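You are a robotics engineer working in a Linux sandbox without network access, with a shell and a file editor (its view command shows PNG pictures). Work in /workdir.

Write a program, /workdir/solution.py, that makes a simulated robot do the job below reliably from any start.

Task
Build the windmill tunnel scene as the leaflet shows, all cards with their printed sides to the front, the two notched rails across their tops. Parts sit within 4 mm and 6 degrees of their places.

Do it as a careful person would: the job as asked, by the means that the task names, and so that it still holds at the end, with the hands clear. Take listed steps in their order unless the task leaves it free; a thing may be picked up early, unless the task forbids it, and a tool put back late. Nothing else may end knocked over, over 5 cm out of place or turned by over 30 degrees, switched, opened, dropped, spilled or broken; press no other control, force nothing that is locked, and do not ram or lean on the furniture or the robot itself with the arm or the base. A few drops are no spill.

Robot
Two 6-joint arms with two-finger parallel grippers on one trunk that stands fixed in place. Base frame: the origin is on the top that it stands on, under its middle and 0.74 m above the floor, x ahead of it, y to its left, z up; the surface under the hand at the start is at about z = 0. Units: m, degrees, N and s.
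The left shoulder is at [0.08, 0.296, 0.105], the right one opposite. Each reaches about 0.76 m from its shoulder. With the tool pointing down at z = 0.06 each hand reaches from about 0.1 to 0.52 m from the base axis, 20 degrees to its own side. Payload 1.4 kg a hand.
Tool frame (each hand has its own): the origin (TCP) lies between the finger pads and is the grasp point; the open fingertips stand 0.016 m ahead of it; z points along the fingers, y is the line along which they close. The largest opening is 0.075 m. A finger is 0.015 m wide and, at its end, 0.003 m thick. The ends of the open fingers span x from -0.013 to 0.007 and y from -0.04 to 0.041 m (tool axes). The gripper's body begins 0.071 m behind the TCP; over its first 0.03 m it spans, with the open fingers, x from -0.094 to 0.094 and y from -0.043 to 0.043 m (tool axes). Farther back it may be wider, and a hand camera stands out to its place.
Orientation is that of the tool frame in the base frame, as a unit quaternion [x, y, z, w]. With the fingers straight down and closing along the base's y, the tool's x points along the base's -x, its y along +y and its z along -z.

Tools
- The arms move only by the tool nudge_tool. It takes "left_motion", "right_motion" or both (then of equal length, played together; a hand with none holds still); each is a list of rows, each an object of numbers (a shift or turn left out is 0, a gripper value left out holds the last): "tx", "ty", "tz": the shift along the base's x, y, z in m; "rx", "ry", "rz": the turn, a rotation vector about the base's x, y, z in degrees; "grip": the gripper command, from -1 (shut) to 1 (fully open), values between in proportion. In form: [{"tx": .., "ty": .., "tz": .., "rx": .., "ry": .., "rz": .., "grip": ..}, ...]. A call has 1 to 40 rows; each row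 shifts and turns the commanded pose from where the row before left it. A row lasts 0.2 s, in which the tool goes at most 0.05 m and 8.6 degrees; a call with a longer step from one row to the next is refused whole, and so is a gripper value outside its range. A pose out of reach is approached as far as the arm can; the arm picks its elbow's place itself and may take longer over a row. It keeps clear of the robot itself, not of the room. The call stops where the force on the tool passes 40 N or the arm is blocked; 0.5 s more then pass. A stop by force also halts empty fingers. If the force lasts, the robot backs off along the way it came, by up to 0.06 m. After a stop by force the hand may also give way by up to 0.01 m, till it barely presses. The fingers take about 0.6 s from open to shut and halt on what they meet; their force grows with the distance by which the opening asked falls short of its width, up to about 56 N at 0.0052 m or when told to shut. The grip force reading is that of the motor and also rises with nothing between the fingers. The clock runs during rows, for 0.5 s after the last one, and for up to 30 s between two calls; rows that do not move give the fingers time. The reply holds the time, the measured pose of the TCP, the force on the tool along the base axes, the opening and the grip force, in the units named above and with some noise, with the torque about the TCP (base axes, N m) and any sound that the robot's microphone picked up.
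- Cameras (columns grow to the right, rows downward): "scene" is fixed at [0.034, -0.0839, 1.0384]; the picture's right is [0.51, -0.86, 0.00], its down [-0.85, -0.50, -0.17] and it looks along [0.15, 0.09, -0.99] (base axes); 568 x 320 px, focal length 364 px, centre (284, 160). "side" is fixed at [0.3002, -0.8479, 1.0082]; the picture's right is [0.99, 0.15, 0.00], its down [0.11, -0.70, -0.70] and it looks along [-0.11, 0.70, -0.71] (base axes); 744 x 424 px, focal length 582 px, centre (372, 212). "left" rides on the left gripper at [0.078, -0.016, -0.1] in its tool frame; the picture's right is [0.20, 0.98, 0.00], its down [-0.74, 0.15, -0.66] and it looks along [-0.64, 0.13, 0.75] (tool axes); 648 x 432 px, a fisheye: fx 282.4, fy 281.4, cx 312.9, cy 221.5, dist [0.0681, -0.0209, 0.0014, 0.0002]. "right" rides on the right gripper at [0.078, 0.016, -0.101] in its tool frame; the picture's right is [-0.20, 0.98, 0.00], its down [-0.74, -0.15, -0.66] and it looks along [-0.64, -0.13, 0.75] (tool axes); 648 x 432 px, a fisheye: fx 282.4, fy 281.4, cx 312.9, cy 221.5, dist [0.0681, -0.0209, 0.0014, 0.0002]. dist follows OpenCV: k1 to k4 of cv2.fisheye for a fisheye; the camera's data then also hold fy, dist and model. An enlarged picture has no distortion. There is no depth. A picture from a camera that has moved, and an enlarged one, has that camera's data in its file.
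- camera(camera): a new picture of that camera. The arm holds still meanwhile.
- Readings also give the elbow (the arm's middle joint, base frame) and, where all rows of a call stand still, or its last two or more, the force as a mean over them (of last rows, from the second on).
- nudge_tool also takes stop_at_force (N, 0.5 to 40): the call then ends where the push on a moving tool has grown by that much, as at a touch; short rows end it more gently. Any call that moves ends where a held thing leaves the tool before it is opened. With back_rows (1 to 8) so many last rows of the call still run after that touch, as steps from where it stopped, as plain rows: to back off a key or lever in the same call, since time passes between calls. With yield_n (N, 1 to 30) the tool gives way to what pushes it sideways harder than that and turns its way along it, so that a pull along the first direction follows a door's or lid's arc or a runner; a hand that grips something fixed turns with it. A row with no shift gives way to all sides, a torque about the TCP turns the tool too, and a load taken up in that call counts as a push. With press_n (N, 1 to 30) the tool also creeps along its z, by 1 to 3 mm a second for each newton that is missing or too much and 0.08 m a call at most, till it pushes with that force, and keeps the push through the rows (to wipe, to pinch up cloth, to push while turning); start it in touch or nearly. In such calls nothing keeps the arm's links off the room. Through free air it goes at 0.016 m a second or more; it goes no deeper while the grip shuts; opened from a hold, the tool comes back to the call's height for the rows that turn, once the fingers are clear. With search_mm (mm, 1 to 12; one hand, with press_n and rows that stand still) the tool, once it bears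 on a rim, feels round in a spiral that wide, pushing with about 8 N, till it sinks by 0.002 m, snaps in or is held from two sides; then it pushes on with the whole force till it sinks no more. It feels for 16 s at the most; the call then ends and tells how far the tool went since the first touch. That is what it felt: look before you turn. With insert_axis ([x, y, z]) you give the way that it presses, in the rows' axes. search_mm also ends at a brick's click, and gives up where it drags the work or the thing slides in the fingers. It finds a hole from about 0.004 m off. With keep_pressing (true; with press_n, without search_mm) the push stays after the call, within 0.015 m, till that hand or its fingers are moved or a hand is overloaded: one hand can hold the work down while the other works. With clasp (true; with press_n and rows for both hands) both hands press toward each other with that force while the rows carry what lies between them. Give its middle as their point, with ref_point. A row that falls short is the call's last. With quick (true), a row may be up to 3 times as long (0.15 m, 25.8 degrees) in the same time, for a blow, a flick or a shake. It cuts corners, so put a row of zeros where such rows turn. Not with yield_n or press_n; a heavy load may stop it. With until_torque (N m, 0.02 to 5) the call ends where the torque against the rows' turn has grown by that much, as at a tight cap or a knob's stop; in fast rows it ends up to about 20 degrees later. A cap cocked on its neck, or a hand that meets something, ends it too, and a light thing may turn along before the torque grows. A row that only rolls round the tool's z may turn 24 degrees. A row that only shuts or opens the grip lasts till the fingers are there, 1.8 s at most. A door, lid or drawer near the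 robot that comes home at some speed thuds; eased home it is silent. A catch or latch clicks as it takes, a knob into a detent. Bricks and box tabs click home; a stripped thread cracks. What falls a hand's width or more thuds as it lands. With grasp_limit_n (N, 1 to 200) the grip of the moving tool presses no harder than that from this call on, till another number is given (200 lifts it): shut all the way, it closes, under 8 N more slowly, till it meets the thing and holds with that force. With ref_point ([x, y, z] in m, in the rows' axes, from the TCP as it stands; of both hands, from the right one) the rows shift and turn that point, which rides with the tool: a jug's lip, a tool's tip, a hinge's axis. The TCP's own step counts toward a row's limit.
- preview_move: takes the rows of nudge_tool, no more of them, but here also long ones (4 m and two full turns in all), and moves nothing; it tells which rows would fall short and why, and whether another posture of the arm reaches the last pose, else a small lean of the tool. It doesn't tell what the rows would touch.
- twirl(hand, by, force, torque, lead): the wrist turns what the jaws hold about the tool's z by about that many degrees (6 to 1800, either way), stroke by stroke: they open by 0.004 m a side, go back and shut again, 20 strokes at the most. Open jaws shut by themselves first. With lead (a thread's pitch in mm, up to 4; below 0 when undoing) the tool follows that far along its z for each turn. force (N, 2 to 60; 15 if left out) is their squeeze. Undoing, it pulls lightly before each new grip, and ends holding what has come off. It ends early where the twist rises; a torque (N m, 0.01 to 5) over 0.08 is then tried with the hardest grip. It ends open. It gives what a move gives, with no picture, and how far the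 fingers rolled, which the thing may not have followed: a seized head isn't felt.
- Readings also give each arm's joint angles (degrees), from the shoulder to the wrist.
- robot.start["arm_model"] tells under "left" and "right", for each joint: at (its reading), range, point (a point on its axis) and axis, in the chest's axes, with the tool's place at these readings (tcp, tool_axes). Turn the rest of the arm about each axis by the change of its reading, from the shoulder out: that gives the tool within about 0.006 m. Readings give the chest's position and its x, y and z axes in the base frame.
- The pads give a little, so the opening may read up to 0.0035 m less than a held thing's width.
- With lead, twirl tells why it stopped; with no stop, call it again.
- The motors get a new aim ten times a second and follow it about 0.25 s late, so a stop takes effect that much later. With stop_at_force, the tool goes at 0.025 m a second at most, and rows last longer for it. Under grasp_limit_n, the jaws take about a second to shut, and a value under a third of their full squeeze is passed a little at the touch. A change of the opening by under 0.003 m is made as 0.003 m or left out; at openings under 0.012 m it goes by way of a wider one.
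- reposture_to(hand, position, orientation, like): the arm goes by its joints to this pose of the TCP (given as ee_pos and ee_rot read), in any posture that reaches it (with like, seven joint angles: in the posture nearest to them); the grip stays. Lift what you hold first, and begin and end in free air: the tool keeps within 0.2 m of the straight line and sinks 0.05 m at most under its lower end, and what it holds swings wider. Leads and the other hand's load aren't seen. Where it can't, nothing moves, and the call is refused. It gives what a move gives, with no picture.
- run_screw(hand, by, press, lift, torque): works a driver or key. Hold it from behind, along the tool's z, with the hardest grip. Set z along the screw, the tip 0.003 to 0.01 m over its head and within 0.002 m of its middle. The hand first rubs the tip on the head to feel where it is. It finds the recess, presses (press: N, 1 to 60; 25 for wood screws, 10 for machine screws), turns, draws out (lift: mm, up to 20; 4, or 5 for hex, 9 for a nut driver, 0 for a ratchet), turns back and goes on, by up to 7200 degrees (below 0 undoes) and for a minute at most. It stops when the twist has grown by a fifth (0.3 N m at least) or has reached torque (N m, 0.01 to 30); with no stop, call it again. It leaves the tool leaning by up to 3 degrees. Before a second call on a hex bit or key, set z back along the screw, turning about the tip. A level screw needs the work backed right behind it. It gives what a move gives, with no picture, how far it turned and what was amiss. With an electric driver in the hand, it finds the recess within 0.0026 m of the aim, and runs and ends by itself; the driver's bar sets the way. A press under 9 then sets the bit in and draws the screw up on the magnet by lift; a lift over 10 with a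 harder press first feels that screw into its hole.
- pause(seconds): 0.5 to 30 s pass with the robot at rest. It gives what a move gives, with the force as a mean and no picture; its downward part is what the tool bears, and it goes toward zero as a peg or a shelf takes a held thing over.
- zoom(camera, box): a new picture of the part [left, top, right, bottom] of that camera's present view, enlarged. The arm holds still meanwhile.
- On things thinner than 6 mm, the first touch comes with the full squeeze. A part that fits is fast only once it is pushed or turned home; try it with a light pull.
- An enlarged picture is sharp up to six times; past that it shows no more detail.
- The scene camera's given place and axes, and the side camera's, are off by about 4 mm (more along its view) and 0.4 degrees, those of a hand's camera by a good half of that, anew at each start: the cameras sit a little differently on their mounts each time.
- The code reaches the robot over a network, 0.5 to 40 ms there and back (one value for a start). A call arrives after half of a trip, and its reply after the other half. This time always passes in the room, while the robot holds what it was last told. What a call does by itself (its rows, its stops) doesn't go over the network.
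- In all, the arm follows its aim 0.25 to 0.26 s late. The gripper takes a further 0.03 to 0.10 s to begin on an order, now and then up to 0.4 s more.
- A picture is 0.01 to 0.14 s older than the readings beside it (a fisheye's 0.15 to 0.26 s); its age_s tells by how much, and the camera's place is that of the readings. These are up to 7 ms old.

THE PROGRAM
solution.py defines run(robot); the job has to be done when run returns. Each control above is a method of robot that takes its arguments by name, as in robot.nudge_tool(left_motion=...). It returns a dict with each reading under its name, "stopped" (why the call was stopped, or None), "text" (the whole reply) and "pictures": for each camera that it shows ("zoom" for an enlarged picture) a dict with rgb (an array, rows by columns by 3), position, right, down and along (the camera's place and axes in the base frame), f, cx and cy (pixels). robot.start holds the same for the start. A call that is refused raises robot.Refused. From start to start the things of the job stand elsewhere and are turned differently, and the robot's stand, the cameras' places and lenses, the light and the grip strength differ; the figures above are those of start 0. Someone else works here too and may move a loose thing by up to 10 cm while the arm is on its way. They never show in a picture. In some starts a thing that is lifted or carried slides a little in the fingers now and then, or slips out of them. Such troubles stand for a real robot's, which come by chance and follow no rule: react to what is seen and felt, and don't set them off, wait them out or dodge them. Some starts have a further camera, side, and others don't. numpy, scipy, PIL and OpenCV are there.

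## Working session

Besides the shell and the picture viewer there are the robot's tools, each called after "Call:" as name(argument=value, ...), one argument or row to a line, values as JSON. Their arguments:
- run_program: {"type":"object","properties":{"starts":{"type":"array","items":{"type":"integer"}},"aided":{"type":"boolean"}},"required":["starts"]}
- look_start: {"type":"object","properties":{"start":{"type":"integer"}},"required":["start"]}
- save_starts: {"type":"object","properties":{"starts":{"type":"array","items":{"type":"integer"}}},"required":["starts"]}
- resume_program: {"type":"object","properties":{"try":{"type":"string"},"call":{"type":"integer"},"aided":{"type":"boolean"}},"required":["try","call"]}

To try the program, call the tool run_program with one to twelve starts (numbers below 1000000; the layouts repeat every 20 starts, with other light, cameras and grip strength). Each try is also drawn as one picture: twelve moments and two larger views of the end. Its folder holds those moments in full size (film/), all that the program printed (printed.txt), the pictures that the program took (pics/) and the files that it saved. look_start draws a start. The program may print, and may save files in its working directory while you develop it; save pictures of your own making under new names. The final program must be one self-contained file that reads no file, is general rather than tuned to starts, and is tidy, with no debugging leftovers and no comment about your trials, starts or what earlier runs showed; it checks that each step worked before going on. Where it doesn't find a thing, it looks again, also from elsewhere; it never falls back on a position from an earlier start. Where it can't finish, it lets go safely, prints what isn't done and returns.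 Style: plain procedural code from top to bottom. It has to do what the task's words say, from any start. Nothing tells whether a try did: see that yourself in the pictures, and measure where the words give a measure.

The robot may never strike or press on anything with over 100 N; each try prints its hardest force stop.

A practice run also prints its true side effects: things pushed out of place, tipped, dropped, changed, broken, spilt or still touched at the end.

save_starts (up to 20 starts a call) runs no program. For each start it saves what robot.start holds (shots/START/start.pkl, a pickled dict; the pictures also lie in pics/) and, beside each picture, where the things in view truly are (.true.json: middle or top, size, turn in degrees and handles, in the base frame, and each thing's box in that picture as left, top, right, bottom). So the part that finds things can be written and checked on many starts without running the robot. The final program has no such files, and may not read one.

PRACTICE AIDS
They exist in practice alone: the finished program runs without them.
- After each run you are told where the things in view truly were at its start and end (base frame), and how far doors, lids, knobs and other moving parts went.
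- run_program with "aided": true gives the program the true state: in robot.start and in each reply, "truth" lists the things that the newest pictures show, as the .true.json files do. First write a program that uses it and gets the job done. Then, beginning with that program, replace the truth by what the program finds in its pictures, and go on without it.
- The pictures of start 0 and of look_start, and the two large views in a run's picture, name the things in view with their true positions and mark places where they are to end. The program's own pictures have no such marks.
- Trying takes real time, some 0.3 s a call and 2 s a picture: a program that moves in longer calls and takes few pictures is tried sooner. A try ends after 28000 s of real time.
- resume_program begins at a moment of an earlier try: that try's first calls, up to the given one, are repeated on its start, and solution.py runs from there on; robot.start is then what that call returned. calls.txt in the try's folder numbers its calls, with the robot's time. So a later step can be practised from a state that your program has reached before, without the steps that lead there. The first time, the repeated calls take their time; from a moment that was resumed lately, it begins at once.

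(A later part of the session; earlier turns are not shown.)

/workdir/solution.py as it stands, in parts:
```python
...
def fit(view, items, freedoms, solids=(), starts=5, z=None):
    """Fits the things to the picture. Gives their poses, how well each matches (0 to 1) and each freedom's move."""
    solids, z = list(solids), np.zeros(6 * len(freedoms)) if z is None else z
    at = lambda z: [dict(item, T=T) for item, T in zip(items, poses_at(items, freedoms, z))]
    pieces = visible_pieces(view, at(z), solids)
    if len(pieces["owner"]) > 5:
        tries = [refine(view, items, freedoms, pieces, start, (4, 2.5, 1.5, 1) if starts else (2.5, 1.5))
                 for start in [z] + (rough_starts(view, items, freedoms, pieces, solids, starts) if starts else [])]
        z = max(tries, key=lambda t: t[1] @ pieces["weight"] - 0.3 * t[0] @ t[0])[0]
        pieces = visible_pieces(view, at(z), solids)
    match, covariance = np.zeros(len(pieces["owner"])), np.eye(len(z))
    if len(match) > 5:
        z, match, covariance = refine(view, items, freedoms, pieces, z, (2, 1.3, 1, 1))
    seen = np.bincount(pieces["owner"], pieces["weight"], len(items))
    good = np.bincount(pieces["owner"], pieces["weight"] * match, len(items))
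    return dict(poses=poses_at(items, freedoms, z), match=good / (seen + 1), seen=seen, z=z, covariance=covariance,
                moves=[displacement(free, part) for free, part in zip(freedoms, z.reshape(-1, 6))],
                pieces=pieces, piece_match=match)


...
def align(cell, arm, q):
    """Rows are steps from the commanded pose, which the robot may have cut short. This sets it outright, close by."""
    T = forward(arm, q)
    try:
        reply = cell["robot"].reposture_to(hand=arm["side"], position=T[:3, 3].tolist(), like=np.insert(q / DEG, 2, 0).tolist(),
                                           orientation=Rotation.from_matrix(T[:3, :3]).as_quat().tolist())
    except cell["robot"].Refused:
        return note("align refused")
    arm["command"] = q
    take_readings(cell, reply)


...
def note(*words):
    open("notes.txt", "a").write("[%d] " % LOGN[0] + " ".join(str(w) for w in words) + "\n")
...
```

```bash
cd /workdir && cat src/g_tune.py src/h_task.py
```

```text
# ---------------------------------------------------------------- calibration
# The joints' readings and the cameras' mounts are off by several degrees and millimetres. Pictures of the
# base from several postures of both arms tell by how much.

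def solve_calibration(cell, guess):
    """Adjusts the base's pose, the joints' offsets and the camera mounts to the sights. Gives the worst misfit."""
    arms = list(cell["arms"].values())
    joints = np.array([0.6, 0.35, 0.8, 3, 1.6, 2.5]) * DEG
    spread = np.r_[9 * MM, 9 * MM, 0.7 * DEG, np.tile([*joints] + [2.2 * MM] * 3 + [0.25 * DEG] * 3 + [3 * MM] * 3, 2)]

    def move_of(arm, own):
        """How the arm must shift for the tool to be about where it was read at the start, as it is in spite of the offsets."""
        return arm["first"] + own[12:] - forward(arm, arm["first reading"] + own[:6])[:3, 3]

    def misfits(z):
        x = z * spread
        base, rows = guess @ on_table(*x[:3]), []
        for arm, own in zip(arms, x[3:].reshape(2, 15)):
            if arm["sights"]:
                q, seen = map(np.array, zip(*arm["sights"]))
                D = inv(base) @ shift(*move_of(arm, own)) @ forward(arm, q + own[:6]) @ arm["mount"] @ screw(own[6:12]) @ seen
                rows.append(np.c_[D[:, :3, 3] / (0.8 * MM), rotvec(D) / (0.2 * DEG)])
        return np.vstack(rows)

    z = least_squares(lambda z: np.r_[misfits(z).ravel(), z], np.zeros(len(spread)), loss="soft_l1", f_scale=2.5).x
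    x = z * spread
    for arm, own in zip(arms, x[3:].reshape(2, 15)):
        arm.update(error=own[:6], eye=arm["mount"] @ screw(own[6:12]), shift=shift(*move_of(arm, own)))
    cell["things"]["base"]["T"] = guess @ on_table(*x[:3])
    return abs(misfits(z)).max()


def lookouts(cell, arm, target, count):
    """Postures that have the target in view and differ from each other as much as they can."""
    q = postures_facing(cell, arm, target, 0.22, 0.28, 40 * DEG)
    if not len(q):
        return []
    chosen = [q[abs(q[:, 5]).argmin()]]
    while len(chosen) < min(count, len(q)):
        apart = np.linalg.norm((q[:, None] - chosen) * (1, 1, 1, 1, 1, 0.6), axis=-1).min(axis=1)
        chosen.append(q[apart.argmax()])
    return chosen[:1] + sorted(chosen[1:], key=lambda q: q[5])


def calibrate(cell):
    base, poor = cell["things"]["base"], 0
    first, guess = base["T"], level(base["T"])
    base["T"] = guess
    for arm in cell["arms"].values():
        arm["sights"] = []
    for arm in cell["arms"].values():
        for q in lookouts(cell, arm, moved(base["T"], BASE_TOP * Z), 6):
            with suppress(Blocked):
                travel(cell, arm, q, 0, 25 * MM)
                view = hand_picture(cell, arm, moved(base["T"], box_corners((-0.13, -0.1, 0.02), (0.13, 0.1, 0.02))))
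                wide = 1 / (1 + len(arm["sights"]))
                free = [freedom(base["T"], np.array([9, 9, 0]) * MM * wide, (0, 0, 2 * DEG * wide), [0]),
                        freedom(tool_of(arm), 7 * MM * wide, 2.6 * DEG * wide ** 0.7, [0])]
                found = fit(view, [base], free, screens(cell, arm, [base]), 12)
                debug_fit(view, found, "calibrate", found["match"][0])
                note("  sight %.2f" % found["match"][0])
                poor = 0 if found["match"][0] > 0.72 else poor + 1
                if poor == 2:
                    raise Missing("the base isn't where it was")
                if not poor:
                    arm["sights"].append((arm["read"], inv(view["T"]) @ found["poses"][0]))
                    misfit = solve_calibration(cell, guess)
        travel(cell, arm, PARKED)
        if len(arm["sights"]) < 4 or misfit > 7:
            raise Trouble("the %s arm's pictures of the base don't agree" % arm["side"])
        note(arm["side"], len(arm["sights"]), "misfit %.1f" % misfit, arm["error"] / DEG, (inv(arm["mount"]) @ arm["eye"])[:3, 3] / MM, (base["T"] - guess)[:2, 3] / MM)
    cell["scene"]["T"] = base["T"] @ inv(first) @ cell["scene"]["T"]


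# ---------------------------------------------------------------- grasps and seats
# A seat is the name of a base or rack, or None for the table, with a pose in that thing's frame.

# For each kind: the opening to come and go with, and how far the part is lifted to be out of its seat.
OPENING = dict(card=14 * MM, title=8 * MM, rail=24 * MM, light=52 * MM)
LIFT = dict(card=20 * MM, title=20 * MM, rail=19 * MM, light=14 * MM)


def grasps_of(kind):
    """Tool poses in the part's frame, and what each costs."""
    if kind == "card":
        spots = [(shift(0, y * MM, CARD_H - 18 * MM) @ turn(X, tilt * DEG) @ turn(Z, side * np.pi / 2),
                  (y / 45) ** 2 + (tilt / 40) ** 2 + 0.5 * min(max(0, side * tilt) / 20, 1.5) ** 2)
                 for y in range(-30, 31, 15) for tilt in range(-45, 46, 5) for side in (-1, 1)]
    elif kind == "title":
        spots = [(shift(0, y * MM, TITLE_H - 9 * MM) @ turn(X, tilt * DEG) @ turn(Z, side * np.pi / 2), (y / 40) ** 2)
                 for y in (-27, -18, -9, 0, 9, 18, 27) for tilt in range(-56, 57, 4) for side in (-1, 1)
                 if abs(tilt) < 35 or y * tilt < 0 and abs(y) > 20]
    elif kind == "rail":
        spots = [(shift(x * MM, 0, RAIL_H - 8.5 * MM + 7 * MM * abs(np.sin(tilt * DEG))) @ turn(Y, tilt * DEG) @ turn(Z, side),
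                  (x / 30) ** 2 + (tilt / 30) ** 2)
                 for x in (-22, 0, 22) for tilt in range(-40, 41, 5) for side in (0, np.pi)]
    else:
        spots = [(shift(z=BASE_TOP - RECESS_FLOOR + 1.5 * MM + 7 * MM * abs(np.sin(tilt * DEG))) @ turn(Z, yaw * DEG) @ turn(Y, tilt * DEG),
                  (tilt / 20) ** 2) for yaw in range(0, 360, 20) for tilt in range(-30, 31, 10)]
    return np.array([T @ turn(Y, np.pi) @ shift(z=-TIP) for T, _ in spots]), np.array([cost for _, cost in spots])


def pose_of(cell, seat):
    return cell["things"][seat[0]]["T"] @ seat[1] if seat[0] else seat[1]


def seat_of(cell, item):
    """Where the part stands, with the lean that it has in its slot taken out."""
    if not item["on"]:
        return None, item["T"]
    local = inv(cell["things"][item["on"]]["T"]) @ item["T"]
    return item["on"], level(local, local[2, 3])


def ways_of(kind, seat):
    """The ways into or out of a seat: the part's lowest and highest pose in the seat's frame, and a cost.

    A card may lean as far as its slot allows, which extends the arm's reach. The title card's slot lies so
    close to the cards and rails that the hand may have to lean away and let the card slide home by itself."""
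    up = shift(z=LIFT[kind])
    ways = [(np.eye(4), up, 0.0)]
    if kind == "card":
        ways += [(turn(Y, s * 1.2 * DEG), up @ turn(Y, s * 4 * DEG), 0.6) for s in (-1, 1)]
    if kind == "title" and seat[0] == "base":
        ways += [(shift(z=short * MM) @ turn(Y, -lean * DEG), up @ turn(Y, -lean * DEG), lean / 12)
                 for lean, short in ((4, 8), (7, 10.5), (10, 11.5))]
    return ways


def merits(cell, arm, item, seat, grasps, spare=1):
    """For each way and grasp, how comfortably the arm can take the part from this seat or set it there.

    It has to have so many degrees and millimetres to spare."""
    kind, rows = item["kind"], []
    skip = [item["name"]] + (ORDER if kind == "rail" and seat[0] else [seat[0]] if kind in ("light", "title") else [])
    for *ends, cost in ways_of(kind, seat):
        low, high = [joints_for(arm, pose_of(cell, seat) @ end @ grasps) for end in ends]
        room = np.minimum(slack(arm, low, 24 * DEG), slack(arm, high, 24 * DEG))
        merit, good = np.full(len(grasps), -np.inf), room > spare * DEG
        if good.any():
            gap = clearance(cell, arm, low[good], OPENING[kind], skip=skip, floor=-5 * MM)
            tight = 5 / (np.maximum(room[good] / DEG, 0) + 1) + 8 / (np.maximum(gap / MM, 0) + 1) - np.minimum(gap / MM, 0)
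            merit[good] = np.where(gap > spare * MM, -tight, -np.inf)
        rows.append(merit - cost)
    return np.array(rows)


def places_of(cell, name):
    """Where the part belongs on the base; a list, as some parts may be turned."""
    if name == "light":
        return [("base", shift(RECESS_X, 0, RECESS_FLOOR) @ turn(Z, yaw * DEG)) for yaw in range(0, 360, 20)]
    if name.startswith("rail"):
        taken = [np.sign(seat_of(cell, t)[1][1, 3]) for t in cell["things"].values()
                 if t["kind"] == "rail" and t["on"] and t["name"] != name]
        return [("base", shift(-11 * MM, side * RAIL_Y, RAIL_SEAT) @ turn(Z, yaw))
                for side in (-1, 1) for yaw in (0, np.pi) if side not in taken]
    return [("base", shift(SLOT_X[name], 0, BASE_FLOOR))]


def stations(cell, item):
    """Free slots, or free spots on the table, where the part can be put down to be taken anew."""
    others = [t for t in cell["things"].values() if t is not item]
    if item["kind"] in ("card", "title"):
        seats = [(t["name"], shift(x, 0, t["shape"]["floor"]) @ turn(Z, yaw)) for t in others if t["kind"] in ("base", "rack")
                 for x in t["shape"][item["kind"] + " slots"] for yaw in (0, np.pi)]
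        return [s for s in seats if all(np.linalg.norm(pose_of(cell, s)[:3, 3] - t["T"][:3, 3]) > 8 * MM
                                        for t in others if t["on"])]
    seats = [(None, on_table(x, y, yaw * DEG)) for x in (0.15, 0.2, 0.25, 0.3) for y in np.arange(-0.15, 0.31, 0.075)
             for yaw in (range(0, 360, 45) if item["kind"] == "rail" else [0])]
    outline = lattice(item["shape"]["low"], item["shape"]["high"], 0.017)
    return [s for s in seats if all(box_distance(t["T"], t["shape"]["low"], t["shape"]["high"], moved(s[1], outline)).min() > 0.025
                                    for t in others)]


def next_move(cell, item, places):
    """The arm, grasp and seat with which the part's best route to one of its places begins, and whether it ends there.

    If no single grasp serves well both where it is and where it belongs, the route leads over stations."""
    arms, (grasps, cost), carrier = list(cell["arms"].values()), grasps_of(item["kind"]), holding(cell, item)
    if carrier:
        grasps, cost = np.vstack([grasps, inv(carrier["in_hand"])[None]]), np.r_[cost, 0]

    def rated(seats, setting=None):
        """For each seat, arm and grasp, its merit, less a penalty for grasps like those that have failed there."""
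        table = np.array([[merits(cell, arm, item, seat, grasps).max(axis=0) - cost / 2 for arm in arms] for seat in seats])
        for side, failed, while_setting in item["failures"]:
            if while_setting == setting:
                table[:, list(cell["arms"]).index(side)] -= 2.5 * (abs(grasps - failed)[:, :3, :3].max(axis=(1, 2)) < 0.2)
        return table

    if carrier:
        source = np.array([[-np.inf] * (len(grasps) - 1) + [0 if arm is carrier else -np.inf] for arm in arms])
    else:
        source = rated([seat_of(cell, item)], False)[0]
    seats, table, onward = list(places), rated(places, True), np.zeros(len(places))
    if (source + table).max() < -4.5 and (free := stations(cell, item)):
        seats, table, onward = seats + free, np.vstack([table, rated(free)]), np.r_[onward, [-np.inf] * len(free)]
        for _ in range(2):
            best = (table + onward[:, None, None]).max(axis=0)
            onward = np.maximum(onward, (table + best).max(axis=(1, 2)) - 1)
    total = source + table + onward[:, None, None]
    while np.isfinite(total.max()):
        s, a, g = np.unravel_index(total.argmax(), total.shape)
        arm, grasp = arms[a], grasps[g]
        note("==", item["name"], arm["side"], "merit %.1f %.1f" % (total.max(), onward[s]), seats[s][0], seats[s][1][:2, 3] / MM, grasp[:3, 2], moved(grasp, TIP * Z) / MM)
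        if not carrier and not permitted(cell, arm, item, seat_of(cell, item), grasp):
            total[:, a, g] = -np.inf
        elif not permitted(cell, arm, item, seats[s], grasp):
            total[s, a, g] = -np.inf
        else:
            return arm, grasp, seats[s], s < len(places)
    raise Trouble("no grasp for the %s" % item["name"])


def best_way(cell, arm, item, seat, grasp):
    """The part's lowest and highest pose in the seat's frame for this grasp."""
    merit = merits(cell, arm, item, seat, grasp[None], -2.5)[:, 0]
    if not np.isfinite(merit.max()):
        raise Trouble("no room for the hand with this grasp of the %s" % item["name"])
    return ways_of(item["kind"], seat)[merit.argmax()][:2]


def permitted(cell, arm, item, seat, grasp):
    """Whether the robot would let the hand go to this seat, or a little nearer to its body, and rise from it."""
    low, high = [pose_of(cell, seat) @ end @ grasp for end in best_way(cell, arm, item, seat, grasp)]
    over = leaning(arm, shift(z=0.03) @ high, moved(high, TIP * Z) + 0.03 * Z)
    nearer = [shift(*6 * MM * unit((body - low[:3, 3]) * (1, 1, 0))) @ low for body in (np.zeros(3), arm["point"][0])]
    tests = [np.clip(joints_for(arm, T), *(arm["limits"] + (DEG, -DEG)).T) for T in [high] + nearer]
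    return over is not None and all(allowed(cell, arm, q) for q in tests + [over])
```

```bash
cd /workdir && cat src/i_do.py src/j_run.py dev/debug.py
```

```text
# ---------------------------------------------------------------- taking and setting a part

# What to add to the aim, across and along the slot, when a part has not gone in.
RETRIES = np.array([(0, 0), (0, 0), (0, 1.6), (0, -1.6), (1.2, 0), (-1.2, 0), (0, 3), (0, -3)]) * MM


def hover(cell, arm, T, pivot, opening=None):
    """Travels to pose T, or as near to it as the joints and a safe gap to all things allow."""
    spots = [leaning(arm, T @ shift(y=side * MM), pivot) for side in (0, 6, -6, 12, -12)]
    spots = [q for q in spots if q is not None]
    if not spots:
        raise Trouble("out of the %s arm's reach" % arm["side"])
    gaps = clearance(cell, arm, spots, opening or arm["opening"], load_of(arm))
    travel(cell, arm, spots[np.minimum(gaps, 11 * MM).round(3).argmax()], opening)


def reachable(arm, T, pivot):
    """Pose T, leaned about a point of the tool as far as the joints need."""
    q = leaning(arm, T, moved(T, pivot), 0.7 * DEG)
    if q is None:
        raise Trouble("out of the %s arm's reach" % arm["side"])
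    return tool_at(arm, q)


def take(cell, arm, item, grasp):
    kind, holder = item["kind"], cell["things"][item["on"] or item["name"]]
    if kind == "rail" and go_watch(cell, arm, item, 0.2, 0.27):     # from right above, a rail hardly stands out
        look_at(cell, arm, item, holder)
    low, high = best_way(cell, arm, item, seat_of(cell, item), grasp)
    overlap = item["shape"]["high"][2] - moved(grasp, TIP * Z)[2]
    above = shift(z=overlap + (16 if kind in ("card", "title") else 34) * MM)
    goal = pose_of(cell, seat_of(cell, item)) @ low @ grasp
    for _ in range(3):
        hover(cell, arm, above @ goal, moved(above @ goal, TIP * Z), OPENING[kind])
        look_at(cell, arm, item, holder)
        note("  found", item["name"], "%.2f" % item["match"], (pose_of(cell, seat_of(cell, item)) @ low @ grasp - goal)[:3, 3] / MM)
        if item["match"] < 0.35:
            if kind in ("light", "rail") and item["on"]:
                item.update(T=level(item["T"]), on=None, missed=1)
            raise Missing("the %s isn't where it was" % item["name"])
        goal = pose_of(cell, seat_of(cell, item)) @ low @ grasp
        if miss_at(tool_of(arm), above @ goal, FINGERTIPS) < 25 * MM:
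            break
    astride = shift(*(moved(item["T"] @ grasp, TIP * Z) - moved(goal, TIP * Z))) @ goal
    for rise, tolerance, weights, step in ((overlap + 4 * MM, 1.2, (0.5, 1, 0.3), 8), (0, 1, (0.7, 1, 0.7), 5)):
        aim = reachable(arm, shift(z=rise) @ astride, TIP * Z)
        if steer(cell, arm, aim, FINGERTIPS, tolerance * MM, weights, step * MM) > 3.5 * MM:
            withdraw(cell, arm, item)
            raise Trouble("the fingers don't get round the %s" % item["name"])
    steer(cell, arm, goal, FINGERTIPS, 1 * MM, (0.6, 1, 0.6))
    set_grip(cell, arm, 0)
    note("took", item["name"], "opening %.1f" % (arm["opening"] / MM))
    if not -4 * MM < arm["opening"] - thickness_of(item) < 1.5 * MM or arm["opening"] < 0.5 * MM:
        set_grip(cell, arm, OPENING[kind])
        withdraw(cell, arm, item)
        raise Trouble("the fingers have missed the %s" % item["name"])
    in_hand = slid_to(inv(grasp), inv(tool_of(arm)) @ item["T"])
    out = pose_of(cell, seat_of(cell, item)) @ high @ inv(in_hand)
    arm.update(held=item, in_hand=in_hand, as_taken=in_hand)
    item["on"] = None
    steer(cell, arm, out, moved(in_hand, foot_of(item)), 2 * MM, step=4 * MM, rounds=2)


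def line_up(cell, arm, seat, offset, watcher):
    """Brings the held part, by sight, right over its seat. Gives its lowest and highest pose on the way in."""
    item, holder, watched = arm["held"], cell["things"].get(seat[0]), False
    for look in range(5):
        view = look_at(cell, arm, item, holder)
        fit_held(cell, arm, view, bool(watcher) and (watched or look == 0))
        if look == 0:
            if watcher:
                watched = watch_held(cell, arm, holder)
                fit_held(cell, arm, view, watched)
            low, high = best_way(cell, arm, item, seat, inv(arm["in_hand"]))
        goal = pose_of(cell, seat) @ offset @ high
        off = moved(inv(goal) @ item["T"], foot_of(item)) - foot_of(item)
        note("  look", (off / MM).round(1).tolist())
        if look and abs(off[:, :2]).max() < 1.6 * MM and np.ptp(off[:, 2]) < 2.5 * MM:
            break
        steer(cell, arm, goal @ inv(arm["in_hand"]), moved(arm["in_hand"], foot_of(item)), 0.8 * MM, (0.6, 1, 0.3))
    return low, high


def seen_in_seat(cell, watcher, item, seat, *spreads):
    """The part's pose in its seat's frame, as a free arm's camera sees it; None where it isn't plain."""
    middle = shift(z=item["shape"]["high"][2] / 2)
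    T = watch(cell, watcher, item, cell["things"][seat[0]], [(middle if i else np.eye(4), s) for i, s in enumerate(spreads)])
    if T is not None:
        note("  over", ((moved(inv(pose_of(cell, seat)) @ T, foot_of(item)) - foot_of(item)) / MM).round(1).tolist(), rotvec(inv(pose_of(cell, seat)) @ T) / DEG)
        return inv(pose_of(cell, seat)) @ T


def lower_into(cell, arm, seat, watcher):
    """Lines the held part up and lowers it into its seat; lifts it and tries again where it doesn't go in."""
    item = arm["held"]
    tool_for = lambda T: pose_of(cell, seat) @ T @ inv(arm["in_hand"])
    for across, along in RETRIES:
        offset = shift(across, along) if item["kind"] != "rail" else shift(along, across)
        low, high = line_up(cell, arm, seat, offset, watcher)
        left = press_down(cell, arm, tool_for(offset @ high), tool_for(shift(z=-2 * MM) @ low), arm["in_hand"][:3, 3]) - 2 * MM
        note("  left %.1f" % (left / MM))
        if watcher and item["kind"] == "title":                     # it may have been pushed up between the pads
            if (seen := seen_in_seat(cell, watcher, item, seat, (0.7, 1.2, 3, 2, 1, 0.5))) is not None:
                left = max(left, moved(seen, foot_of(item))[:, 2].max() - low[2, 3] - 0.5 * MM)
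        if left < (6 * MM if item["kind"] == "light" else max(0.4 * (high[2, 3] - low[2, 3] - 4 * MM), 1.5 * MM)):
            return
        steer(cell, arm, tool_for(shift(z=4 * MM) @ high), moved(arm["in_hand"], foot_of(item)), 2 * MM, rounds=3)
    raise Trouble("the %s doesn't go into its place" % item["name"])


def draw_upright(cell, arm, watcher, rail, seat):
    """The cards may all lean one way in their slots. The rail, still in the fingers, draws them upright."""
    for _ in range(4):
        seen = seen_in_seat(cell, watcher, rail, seat, (3, 1, 1, 0.4, 0.4, 0.4))
        if seen is None or abs(seen[0, 3]) < 1 * MM:
            break
        note("  UPRIGHT", seen[0, 3] / MM)
        steer(cell, arm, shift(*-seen[0, 3] * pose_of(cell, seat)[:3, 0]) @ tool_of(arm), FINGERTIPS, 0.8 * MM, (1, 0.5, 0.5),
              2 * MM, 4)


def withdraw(cell, arm, item):
    """Draws the open fingers up off the part."""
    rise = max(corners_of(item)[:, 2].max() - moved(tool_of(arm), TIP * Z)[2], 0) + 8 * MM
    steer(cell, arm, reachable(arm, shift(z=rise) @ tool_of(arm), TIP * Z), FINGERTIPS, 3 * MM, step=5 * MM, rounds=2)


# How far a part may be from its seat when it hasn't gone home: in mm and degrees, like PLAY.
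AMISS = dict(card=(0.7, 2, 5, 2.5, 2.5, 0.5), title=(1, 4, 5, 9, 4, 0.5), rail=(3, 3, 6, 7, 3, 1), light=(4, 4, 4, 6, 6, 0))


def check_seat(cell, item, watcher=None):
    """Makes sure that a part stands all the way down in its place on the base, looking from elsewhere if need be."""
    kind, seat, item["home"] = item["kind"], ("base", item["place"]), False
    for arm, distance in [(watcher, None)] * bool(watcher) + [(arm, d) for d in (0.28, 0.22) for arm in nearest_arms(cell, item)]:
        if distance:
            park(cell)
        if distance is None or go_watch(cell, arm, item, distance, distance + 0.06):
            if (seen := seen_in_seat(cell, arm, item, seat, PLAY[kind], AMISS[kind])) is not None:
                item["home"] = (abs(moved(seen, foot_of(item)) - foot_of(item)) < (2.5 * MM if kind == "rail" else 4 * MM, 4 * MM, 3.5 * MM)).all()
                if not item["home"]:
                    item.update(T=pose_of(cell, seat) @ seen, rest=seat[1] @ seen)
                    raise Trouble("the %s isn't all the way home" % item["name"])
                return
    raise Missing("the %s isn't to be seen in its place" % item["name"])


def set_down(cell, arm, seat):
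    """Sets the held part into the seat. Gives the other arm if that has it in view."""
    item, watcher = arm["held"], other_arm(cell, arm)
    T = shift(z=11 * MM) @ pose_of(cell, seat) @ best_way(cell, arm, item, seat, inv(arm["in_hand"]))[1]
    hover(cell, arm, T @ inv(arm["in_hand"]), T[:3, 3])
    if not seat[0] or item["kind"] == "light" or not go_watch(cell, watcher, item):
        watcher = None
    lower_into(cell, arm, seat, watcher)
    arm["held"] = None
    item.update(T=pose_of(cell, seat), on=seat[0], rest=seat[1], failures=[])
    if item["kind"] == "rail" and seat[0]:
        with suppress(Trouble):
            draw_upright(cell, arm, watcher or arm, item, seat)
    set_grip(cell, arm, OPENING[item["kind"]])
    withdraw(cell, arm, item)
    look_at(cell, arm, item, cell["things"][seat[0] or item["name"]])
    note("  set", item["name"], "match %.2f" % item["match"], (inv(pose_of(cell, seat)) @ item["T"])[:3, 3] / MM, rotvec(inv(pose_of(cell, seat)) @ item["T"]) / DEG)
    return watcher


def follow_fall(cell, item):
    """A part that slips out right over a seat falls into it. Any other has to be looked for."""
    for seat in places_of(cell, item["name"]) + stations(cell, item):
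        if seat[0] and miss_at(level(pose_of(cell, seat)), level(item["T"]), foot_of(item)) < 6 * MM:
            item.update(T=pose_of(cell, seat), on=seat[0], rest=seat[1])
            return
    item.update(T=level(item["T"]), missed=1)


# ---------------------------------------------------------------- the job

STEPS = ["light"] + ORDER + ["rail 1", "rail 2", "title"]           # in the leaflet's order


def bring(cell, name):
    """Takes the part to its place, by way of stations where it has to, and checks it there."""
    item = cell["things"][name]
    for _ in range(4):
        park(cell)
        if item["kind"] in ("card", "title") and not item["on"] and not holding(cell, item):
            raise Missing("the %s card has fallen" % name)
        arm, grasp, seat, last = next_move(cell, item, places_of(cell, name))
        try:
            if not arm["held"]:
                take(cell, arm, item, grasp)
            watcher = set_down(cell, arm, seat)
        except Trouble as trouble:
            if not isinstance(trouble, Missing):
                item["failures"].append((arm["side"], grasp, bool(arm["held"])))
            raise
        if last:
            if watcher:
                with suppress(Blocked):
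                    travel(cell, arm, PARKED)
            item["place"] = seat[1]
            return check_seat(cell, item, watcher or arm)
    raise Trouble("no route for the %s" % name)


def persist(cell, step, *arguments):
    """Repeats a step till it has worked. After each setback it looks at the whole table anew."""
    for attempt in range(7):
        try:
            if attempt and step is not survey:
                survey(cell)
            return step(cell, *arguments)
        except Trouble as trouble:
            print("Setback:", trouble)
            note("SETBACK", trouble)
    raise Trouble("too many setbacks")


def steps_left(cell):
    return [name for name in STEPS if not cell["things"].get(name, {}).get("home")]


def build(cell):
    """Does the steps in their order. A rail that a later step has shifted is set anew."""
    for _ in range(len(STEPS) + 4):
        for name in steps_left(cell)[:1]:
            persist(cell, bring, name)
            for rail in [cell["things"][other] for other in ("rail 1", "rail 2") if other != name]:
                if rail["home"]:
                    with suppress(Trouble):
                        check_seat(cell, rail)
                    note("  RECHECK", rail["name"], rail["home"])


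def raise_arms(cell):
    """Nothing is known of the table yet, so the hands go straight up before they swing out."""
    for arm in cell["arms"].values():
        T = tool_of(arm)
        up = [leaning(arm, shift(z=s) @ T, moved(T, TIP * Z) + s * Z) for s in (0.02, 0.04, 0.06)]
        play(cell, arm, [q for q in up if q is not None] + [np.r_[arm["read"][0], RAISED[1:]], PARKED])


def let_go(cell):
    """Puts down what a hand still holds, in a free slot or on a free spot of the table."""
    for arm in cell["arms"].values():
        if item := arm["held"]:
            item["failures"] = []
            set_down(cell, arm, next_move(cell, item, stations(cell, item))[2])


def run(robot):
    cell = make_cell(robot)
    try:
        raise_arms(cell)
        persist(cell, survey)
        persist(cell, calibrate)
        cell["things"].update(loose_parts())
        persist(cell, survey)
        persist(cell, name_cards)
        build(cell)
    except Trouble as trouble:
        print("Stopped:", trouble)
        note("TROUBLE", trouble)
    for step in (let_go, park):
        with suppress(Trouble):
            persist(cell, step)
    surveyed(cell)
    print("Not in place: " + ", ".join(steps_left(cell)) if steps_left(cell) else "The scene is built.")


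# DEBUG
import pickle, time
np.set_printoptions(precision=1, suppress=True, linewidth=200)
LOGN = [0]; TRACE = []; TR = []
def log(cell, tag, reply, **more):
    LOGN[0] += 1
    arms = {s: {k: v for k, v in a.items() if k not in ("lens", "held")} | dict(held=a["held"] and a["held"]["name"]) for s, a in cell["arms"].items()}
    pic = dict(reply["pictures"]["zoom"]) if "zoom" in reply["pictures"] else dict(list(reply["pictures"].values())[0])
    if tag == "scene": cv2.imwrite("scene%03d.png" % LOGN[0], pic["rgb"][..., ::-1])
    else: pic["rgb"] = cv2.imencode(".jpg", np.ascontiguousarray(pic["rgb"]), [1, 97])[1]
    if tag == "scene": del pic["rgb"]
    pickle.dump(dict(tag=tag, pic=pic, truth=reply.get("truth"), arms=arms, room=cell["room"], things={n: {k: v for k, v in t.items() if k != "shape"} for n, t in cell["things"].items()}, **more), open("log%03d.pkl" % LOGN[0], "wb"))
def surveyed(cell):
    log(cell, "whole", cell["robot"].camera(camera="scene"))
def note(*words):
    open("notes.txt", "a").write("[%d] " % LOGN[0] + " ".join(str(w) for w in words) + "\n")
def trace(*words):
    open("trace.txt", "a").write("[%d] " % LOGN[0] + " ".join(str(w) for w in words) + " | " + " ".join("%.1f,%.1f,%.1f" % tuple(t / MM) for t in TRACE) + "\n")
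    TRACE.clear()
def debug_fit(view, res, text, quality):
    im = view.setdefault("overlay", np.ascontiguousarray(view["rgb"][..., ::-1])); P = res["pieces"]
    if len(P["owner"]):
        a = project(view, placed(res["poses"], P["owner"], P["middle"] - 0.6 * P["half"])); b = project(view, placed(res["poses"], P["owner"], P["middle"] + 0.6 * P["half"]))
        for u, v, m in zip(a, b, res["piece_match"]):
            cv2.line(im, tuple(np.int32(u * 16)), tuple(np.int32(v * 16)), (0, 255, 0) if m > 0.6 else (255, 200, 0) if m > 0.25 else (255, 0, 255), 1, cv2.LINE_AA, 4)
    view["line"] = view.get("line", 0) + 16
    t = "%d %s %.2f | " % (LOGN[0], text, quality) + " ".join("%.2f/%d" % m for m in zip(res["match"], res["seen"]))
    cv2.putText(im, t, (3, view["line"]), 0, .5, (0, 0, 0), 3); cv2.putText(im, t, (3, view["line"]), 0, .5, (255, 255, 255), 1)
    cv2.imwrite("fit%03d.jpg" % LOGN[0], im)
def truth_pose(t):
    yaw = (t["yaw"] + 90) * DEG
    return on_table(*t["centre"][:2], yaw) @ shift(z=t["foot_top_z"][0])
def truth_survey(cell, truth):
    T = {}; rails = 0
    for t in truth:
        c = t["name"].split()[0]; P = truth_pose(t)
        if t["name"] == "slotted base": T["base"] = thing("base", "base", base_shape(), P)
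        if c in ORDER and "card" in t["name"]: T[c] = thing(c, "card", card_shape(c), P @ shift(-t["tilt"] * MM) @ turn(Y, t["tilt"] * DEG), "rack 1" if c in ("yellow", "blue", "cream") else "rack 2")
        if "title card" in t["name"]: T["title"] = thing("title", "title", title_shape(), P, "rack 2")
        if c == "battery": T["light"] = thing("light", "light", light_shape(), P)
        if c == "notched":
            rails += 1; T["rail %d" % rails] = thing("rail %d" % rails, "rail", rail_shape(), P)
    T["rack 1"] = thing("rack 1", "rack", rack_shape(3), level(T["blue"]["T"]))
    T["rack 2"] = thing("rack 2", "rack", rack_shape(4), level(T["red"]["T"]) @ shift(18 * MM))
    for t in T.values():
        if t["on"]:
            x = (inv(T[t["on"]]["T"]) @ t["T"])[0, 3]; xs = T[t["on"]]["shape"]["title slots"]
            t["rest"] = shift(xs[abs(xs - x).argmin()], 0, RACK_FLOOR)
    cell["things"] = T
    far = max(corners_of(t)[:, 0].max() for t in T.values())
    far = max([far] + [t["centre"][0] + 0.165 for t in truth if "spacing" in t["name"]])
    cell["room"] = dict(cell["room"], leaflet=(shift(far + 0.005) @ turn(Y, 30 * DEG), np.array([0, -1, 0]), np.array([0.2, 1, 0.35])))
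def log_play(arm, reply, rows, pace, cut):
    s = arm["side"]; q = np.radians(reply[s + "_joint angles"])[JOINTS]; place = forward(arm, q)[:3, 3]; J = jacobian(arm, q, place)[:3]
    q = q + J.T @ np.linalg.solve(J @ J.T + 0.2 ** 2 * np.eye(3), reply[s + "_ee_pos"] - place)
    open("play.txt", "a").write(" ".join("%.3f" % v for v in [LOGN[0], s == "left", rows, pace, bool(cut), bool(arm["held"]), *arm["command"] / DEG, *q / DEG, *reply[s + "_contact_force"]]) + "\n")
```

```bash
cd /workdir && cat > dev/final.py <<'EOF'
"""Builds the debug-free solution.py from src."""
import re, glob, ast, builtins
text = "".join(open(f).read() for f in sorted(glob.glob("/workdir/src/[a-z]_*.py")))
text = text.replace('return note("align refused")', "return")
text = text.replace('''for free, part in zip(freedoms, z.reshape(-1, 6))],
                pieces=pieces, piece_match=match)''', "for free, part in zip(freedoms, z.reshape(-1, 6))])")
text = "".join(l for l in text.splitlines(True) if not re.match(r"\s*(note|log|log_play|trace|debug_fit|surveyed|TRACE\.append)\(", l))
text = re.sub(r"\n{2,}(# -{20,})", r"\n\n\n\1", text)
open("/workdir/solution.py", "w").write(text)
tree = ast.parse(text)
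names = [n for n in ast.walk(tree) if isinstance(n, ast.Name)]
loaded = {n.id for n in names if isinstance(n.ctx, ast.Load)}
defined = {n.id for n in names if not isinstance(n.ctx, ast.Load)} | {n.name for n in ast.walk(tree) if isinstance(n, (ast.FunctionDef, ast.ClassDef))} \
    | {n.arg for n in ast.walk(tree) if isinstance(n, ast.arg)} | {(a.asname or a.name) for n in ast.walk(tree) if isinstance(n, (ast.Import, ast.ImportFrom)) for a in n.names} \
    | {n.name for n in ast.walk(tree) if isinstance(n, ast.ExceptHandler) and n.name}
print("undefined:", loaded - defined - set(dir(builtins)))
print("never used:", defined - loaded)
for f in tree.body:
    if isinstance(f, ast.FunctionDef):
        ns = [n for n in ast.walk(f) if isinstance(n, ast.Name)]
        un = ({n.id for n in ns if isinstance(n.ctx, ast.Store)} | {a.arg for a in ast.walk(f) if isinstance(a, ast.arg)}) - {n.id for n in ns if isinstance(n.ctx, ast.Load)} - {"_"}
        if un: print("unused in", f.name, un)
keys = {k.arg for n in ast.walk(tree) if isinstance(n, ast.Call) and (getattr(n.func, "id", "") == "dict" or getattr(n.func, "attr", "") == "update") for k in n.keywords if k.arg}
strings = {n.value for n in ast.walk(tree) if isinstance(n, ast.Constant) and isinstance(n.value, str)}
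print("keys never read:", keys - strings)
L = text.splitlines()
print(len(L), "lines; longer than 120:", sum(len(l) > 120 for l in L), "longest", max(map(len, L)))
EOF
python3 dev/final.py; grep -n 'covariance\|"reply"\|\["seen"\]\|\["match"\]' solution.py | cut -c1-170; python3 -c "import pyflakes" ; python3 -c "import black"; awk 'length>120{print NR": "length}' solution.py | wc -l
```

```text
undefined: set()
never used: {'wrap', 'run', '_'}
keys never read: {'mast', 'covariance'}
1837 lines; longer than 120: 32 longest 147
497:    """Pulls the pieces onto the nearest edges, ever more strictly. Gives z, each piece's match, z's covariance."""
574:    match, covariance = np.zeros(len(pieces["owner"])), np.eye(len(z))
576:        z, match, covariance = refine(view, items, freedoms, pieces, z, (2, 1.3, 1, 1))
579:    return dict(poses=poses_at(items, freedoms, z), match=good / (seen + 1), seen=seen, z=z, covariance=covariance,
612:    cell["reply"] = reply
1024:    return dict(found, quality=found["match"] @ found["seen"] / (found["seen"].sum() + 2))
1045:    for item, T, match, seen in zip(group, found["poses"], found["match"], found["seen"]):
1081:    if found["match"][0] < 0.7 and (near := fitted(1.2 * MM, 4))["match"][0] > found["match"][0] + 0.1:
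1083:    if not watched and found["match"][0] < 0.65 and (slid := fitted(5 * MM, 8))["match"][0] > found["match"][0] + 0.15:
1085:    if found["match"][0] > 0.45:
1127:        if found and found["match"][-1] > needed and found["seen"][-1] > 6:
1128:            T, needed = holder["T"] @ inv(found["poses"][0]) @ found["poses"][-1], found["match"][-1] + 0.1
1238:    fits = [f for f in (fitted(T, 1) for T in poses) if f["seen"].sum() > 15 and possible(f["poses"][0])]
1242:        fits = sorted((f for f in fits if f["quality"] > 0.48), key=lambda f: (0.4 - f["quality"]) * f["seen"].sum())
1336:    evidence = lambda found: (found["match"] - 0.45) @ found["seen"]
1412:                poor = 0 if found["match"][0] > 0.72 else poor + 1
1615:        if item["match"] < 0.35:
32Traceback (most recent call last):
  File "<string>", line 1, in <module>
    import pyflakes
ModuleNotFoundError: No module named 'pyflakes'
Traceback (most recent call last):
  File "<string>", line 1, in <module>
    import black
ModuleNotFoundError: No module named 'black'
```

```bash
cd /workdir && grep -n 'wrap\|"reply"' src/*.py dev/debug.py | cut -c1-150; for f in src/*.py; do awk -v f=$f 'length>120 && !/^ *(note|log|log_play|trace|debug_fit|surveyed|TRACE.append)\(/ {print f":"NR":"$0}' $f; done; cat dev/sub.py
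```

```text
src/a_geo.py:87:def wrap(angle):
src/e_move.py:31:    cell["reply"] = reply
src/b_arm.py:79:    room = lambda q: np.nan_to_num(np.minimum(q - np.maximum(low, [-4, -4, bend, -4, -4, -4]), high - q), nan=-1).min(axis=-1)
src/c_shapes.py:46:    return lip_edges([(x + i * width / 2, j * length / 2, top - CHAMFER) for i, j in ((-1, -1), (1, -1), (1, 1), (-1, 1))])
src/d_fit.py:26:    return dict(view, centre=view["centre"] - low, size=high - low, tone=view["tone"][part].copy(), rgb=view["rgb"][part], maps={})
src/d_fit.py:182:        offset = np.arange(1 - reach, reach) + peak * 0.5 * (left - right) / np.minimum(left + right - 2 * middle, -1e-9)
src/d_fit.py:208:        probes = probes[within(view, project(view, probes)) & ~hidden(view["T"][:3, 3], probes, solids + own[:i] + own[i + 1:])]
src/d_fit.py:229:        maps = np.concatenate([edge_maps(view, blur)] + [np.float16(cv2.GaussianBlur(c, (0, 0), blur / 2))[None] for c in colours])
src/e_move.py:274:        return all(clearance(cell, arm, part, opening, load).min() > gap for part in (line[n // 2:][::7], line[::4], line))
src/e_move.py:299:        reply = cell["robot"].reposture_to(hand=arm["side"], position=T[:3, 3].tolist(), like=np.insert(q / DEG, 2, 0).tolist(),
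src/e_move.py:361:    uv = np.clip(corners / radius * bent * (lens["f"], lens["fy"]) + (lens["cx"], lens["cy"]), 0, lens["rgb"].shape[1::-1])
src/g_look.py:66:            z[i - 1] = fit(view, [alone], [play_of(alone, 0)], solids + others, 6 if "play" in alone else 3, z[i - 1])["z"]
src/g_look.py:81:            if fit_upright(view, [beside] + [t for t in group if t["on"]], solids, 1)["quality"] > found["quality"] + 0.05:
src/g_survey.py:24:    return np.linspace((-0.063, 0, RAIL_H), (0.063, 0, RAIL_H), 64), np.minimum(strip / 0.12, 1) * likeness(plan, "wood")
src/g_survey.py:63:    boxes += [(shift(*arm["point"][0]), np.array([-0.03, -0.04, -0.1]), np.array([0.03, 0.04, 0])) for arm in cell["arms"].values()]
src/g_survey.py:115:    tone, shown = sample(view["tone"], uv), within(view, uv) & ~hidden(view["T"][:3, 3], points.reshape(-1, 3), solids).reshape(x.shape)
src/g_survey.py:160:    """A hand camera's view of a full rack from one side: the pose under its middle card, the view, and what may hide it."""
src/g_survey.py:166:                                                     + [moved(middle, box_corners((-0.09, -0.075, 0), (0.09, 0.075, 0)))]))
src/g_survey.py:196:        return dict(max((fit_upright(view, [dict(group[0], T=T)] + group[1:], solids) for T in poses), key=evidence), view=view)
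src/g_tune.py:14:        """How the arm must shift for the tool to be about where it was read at the start, as it is in spite of the offsets."""
src/g_tune.py:23:                D = inv(base) @ shift(*move_of(arm, own)) @ forward(arm, q + own[:6]) @ arm["mount"] @ screw(own[6:12]) @ seen
src/h_task.py:22:        spots = [(shift(x * MM, 0, RAIL_H - 8.5 * MM + 7 * MM * abs(np.sin(tilt * DEG))) @ turn(Y, tilt * DEG) @ turn(Z, side),
src/h_task.py:26:        spots = [(shift(z=BASE_TOP - RECESS_FLOOR + 1.5 * MM + 7 * MM * abs(np.sin(tilt * DEG))) @ turn(Z, yaw * DEG) @ turn(Y, tilt * DEG),
src/h_task.py:70:            tight = 5 / (np.maximum(room[good] / DEG, 0) + 1) + 8 / (np.maximum(gap / MM, 0) + 1) - np.minimum(gap / MM, 0)
src/h_task.py:92:        seats = [(t["name"], shift(x, 0, t["shape"]["floor"]) @ turn(Z, yaw)) for t in others if t["kind"] in ("base", "rack")
src/h_task.py:99:    return [s for s in seats if all(box_distance(t["T"], t["shape"]["low"], t["shape"]["high"], moved(s[1], outline)).min() > 0.025
src/h_task.py:113:        table = np.array([[merits(cell, arm, item, seat, grasps).max(axis=0) - cost / 2 for arm in arms] for seat in seats])
src/h_task.py:116:                table[:, list(cell["arms"]).index(side)] -= 2.5 * (abs(grasps - failed)[:, :3, :3].max(axis=(1, 2)) < 0.2)
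src/i_do.py:89:    T = watch(cell, watcher, item, cell["things"][seat[0]], [(middle if i else np.eye(4), s) for i, s in enumerate(spreads)])
src/i_do.py:102:        left = press_down(cell, arm, tool_for(offset @ high), tool_for(shift(z=-2 * MM) @ low), arm["in_hand"][:3, 3]) - 2 * MM
src/i_do.py:120:        steer(cell, arm, shift(*-seen[0, 3] * pose_of(cell, seat)[:3, 0]) @ tool_of(arm), FINGERTIPS, 0.8 * MM, (1, 0.5, 0.5),
src/i_do.py:131:AMISS = dict(card=(0.7, 2, 5, 2.5, 2.5, 0.5), title=(1, 4, 5, 9, 4, 0.5), rail=(3, 3, 6, 7, 3, 1), light=(4, 4, 4, 6, 6, 0))
src/i_do.py:137:    for arm, distance in [(watcher, None)] * bool(watcher) + [(arm, d) for d in (0.28, 0.22) for arm in nearest_arms(cell, item)]:
src/i_do.py:142:                item["home"] = (abs(moved(seen, foot_of(item)) - foot_of(item)) < (2.5 * MM if kind == "rail" else 4 * MM, 4 * MM, 3.5 * MM)).all()
def sub(f,*pairs):
    f='/workdir/'+f;s=open(f).read()
    for a,b in pairs:
        assert a in s,(f,a);s=s.replace(a,b)
    open(f,'w').write(s)
```

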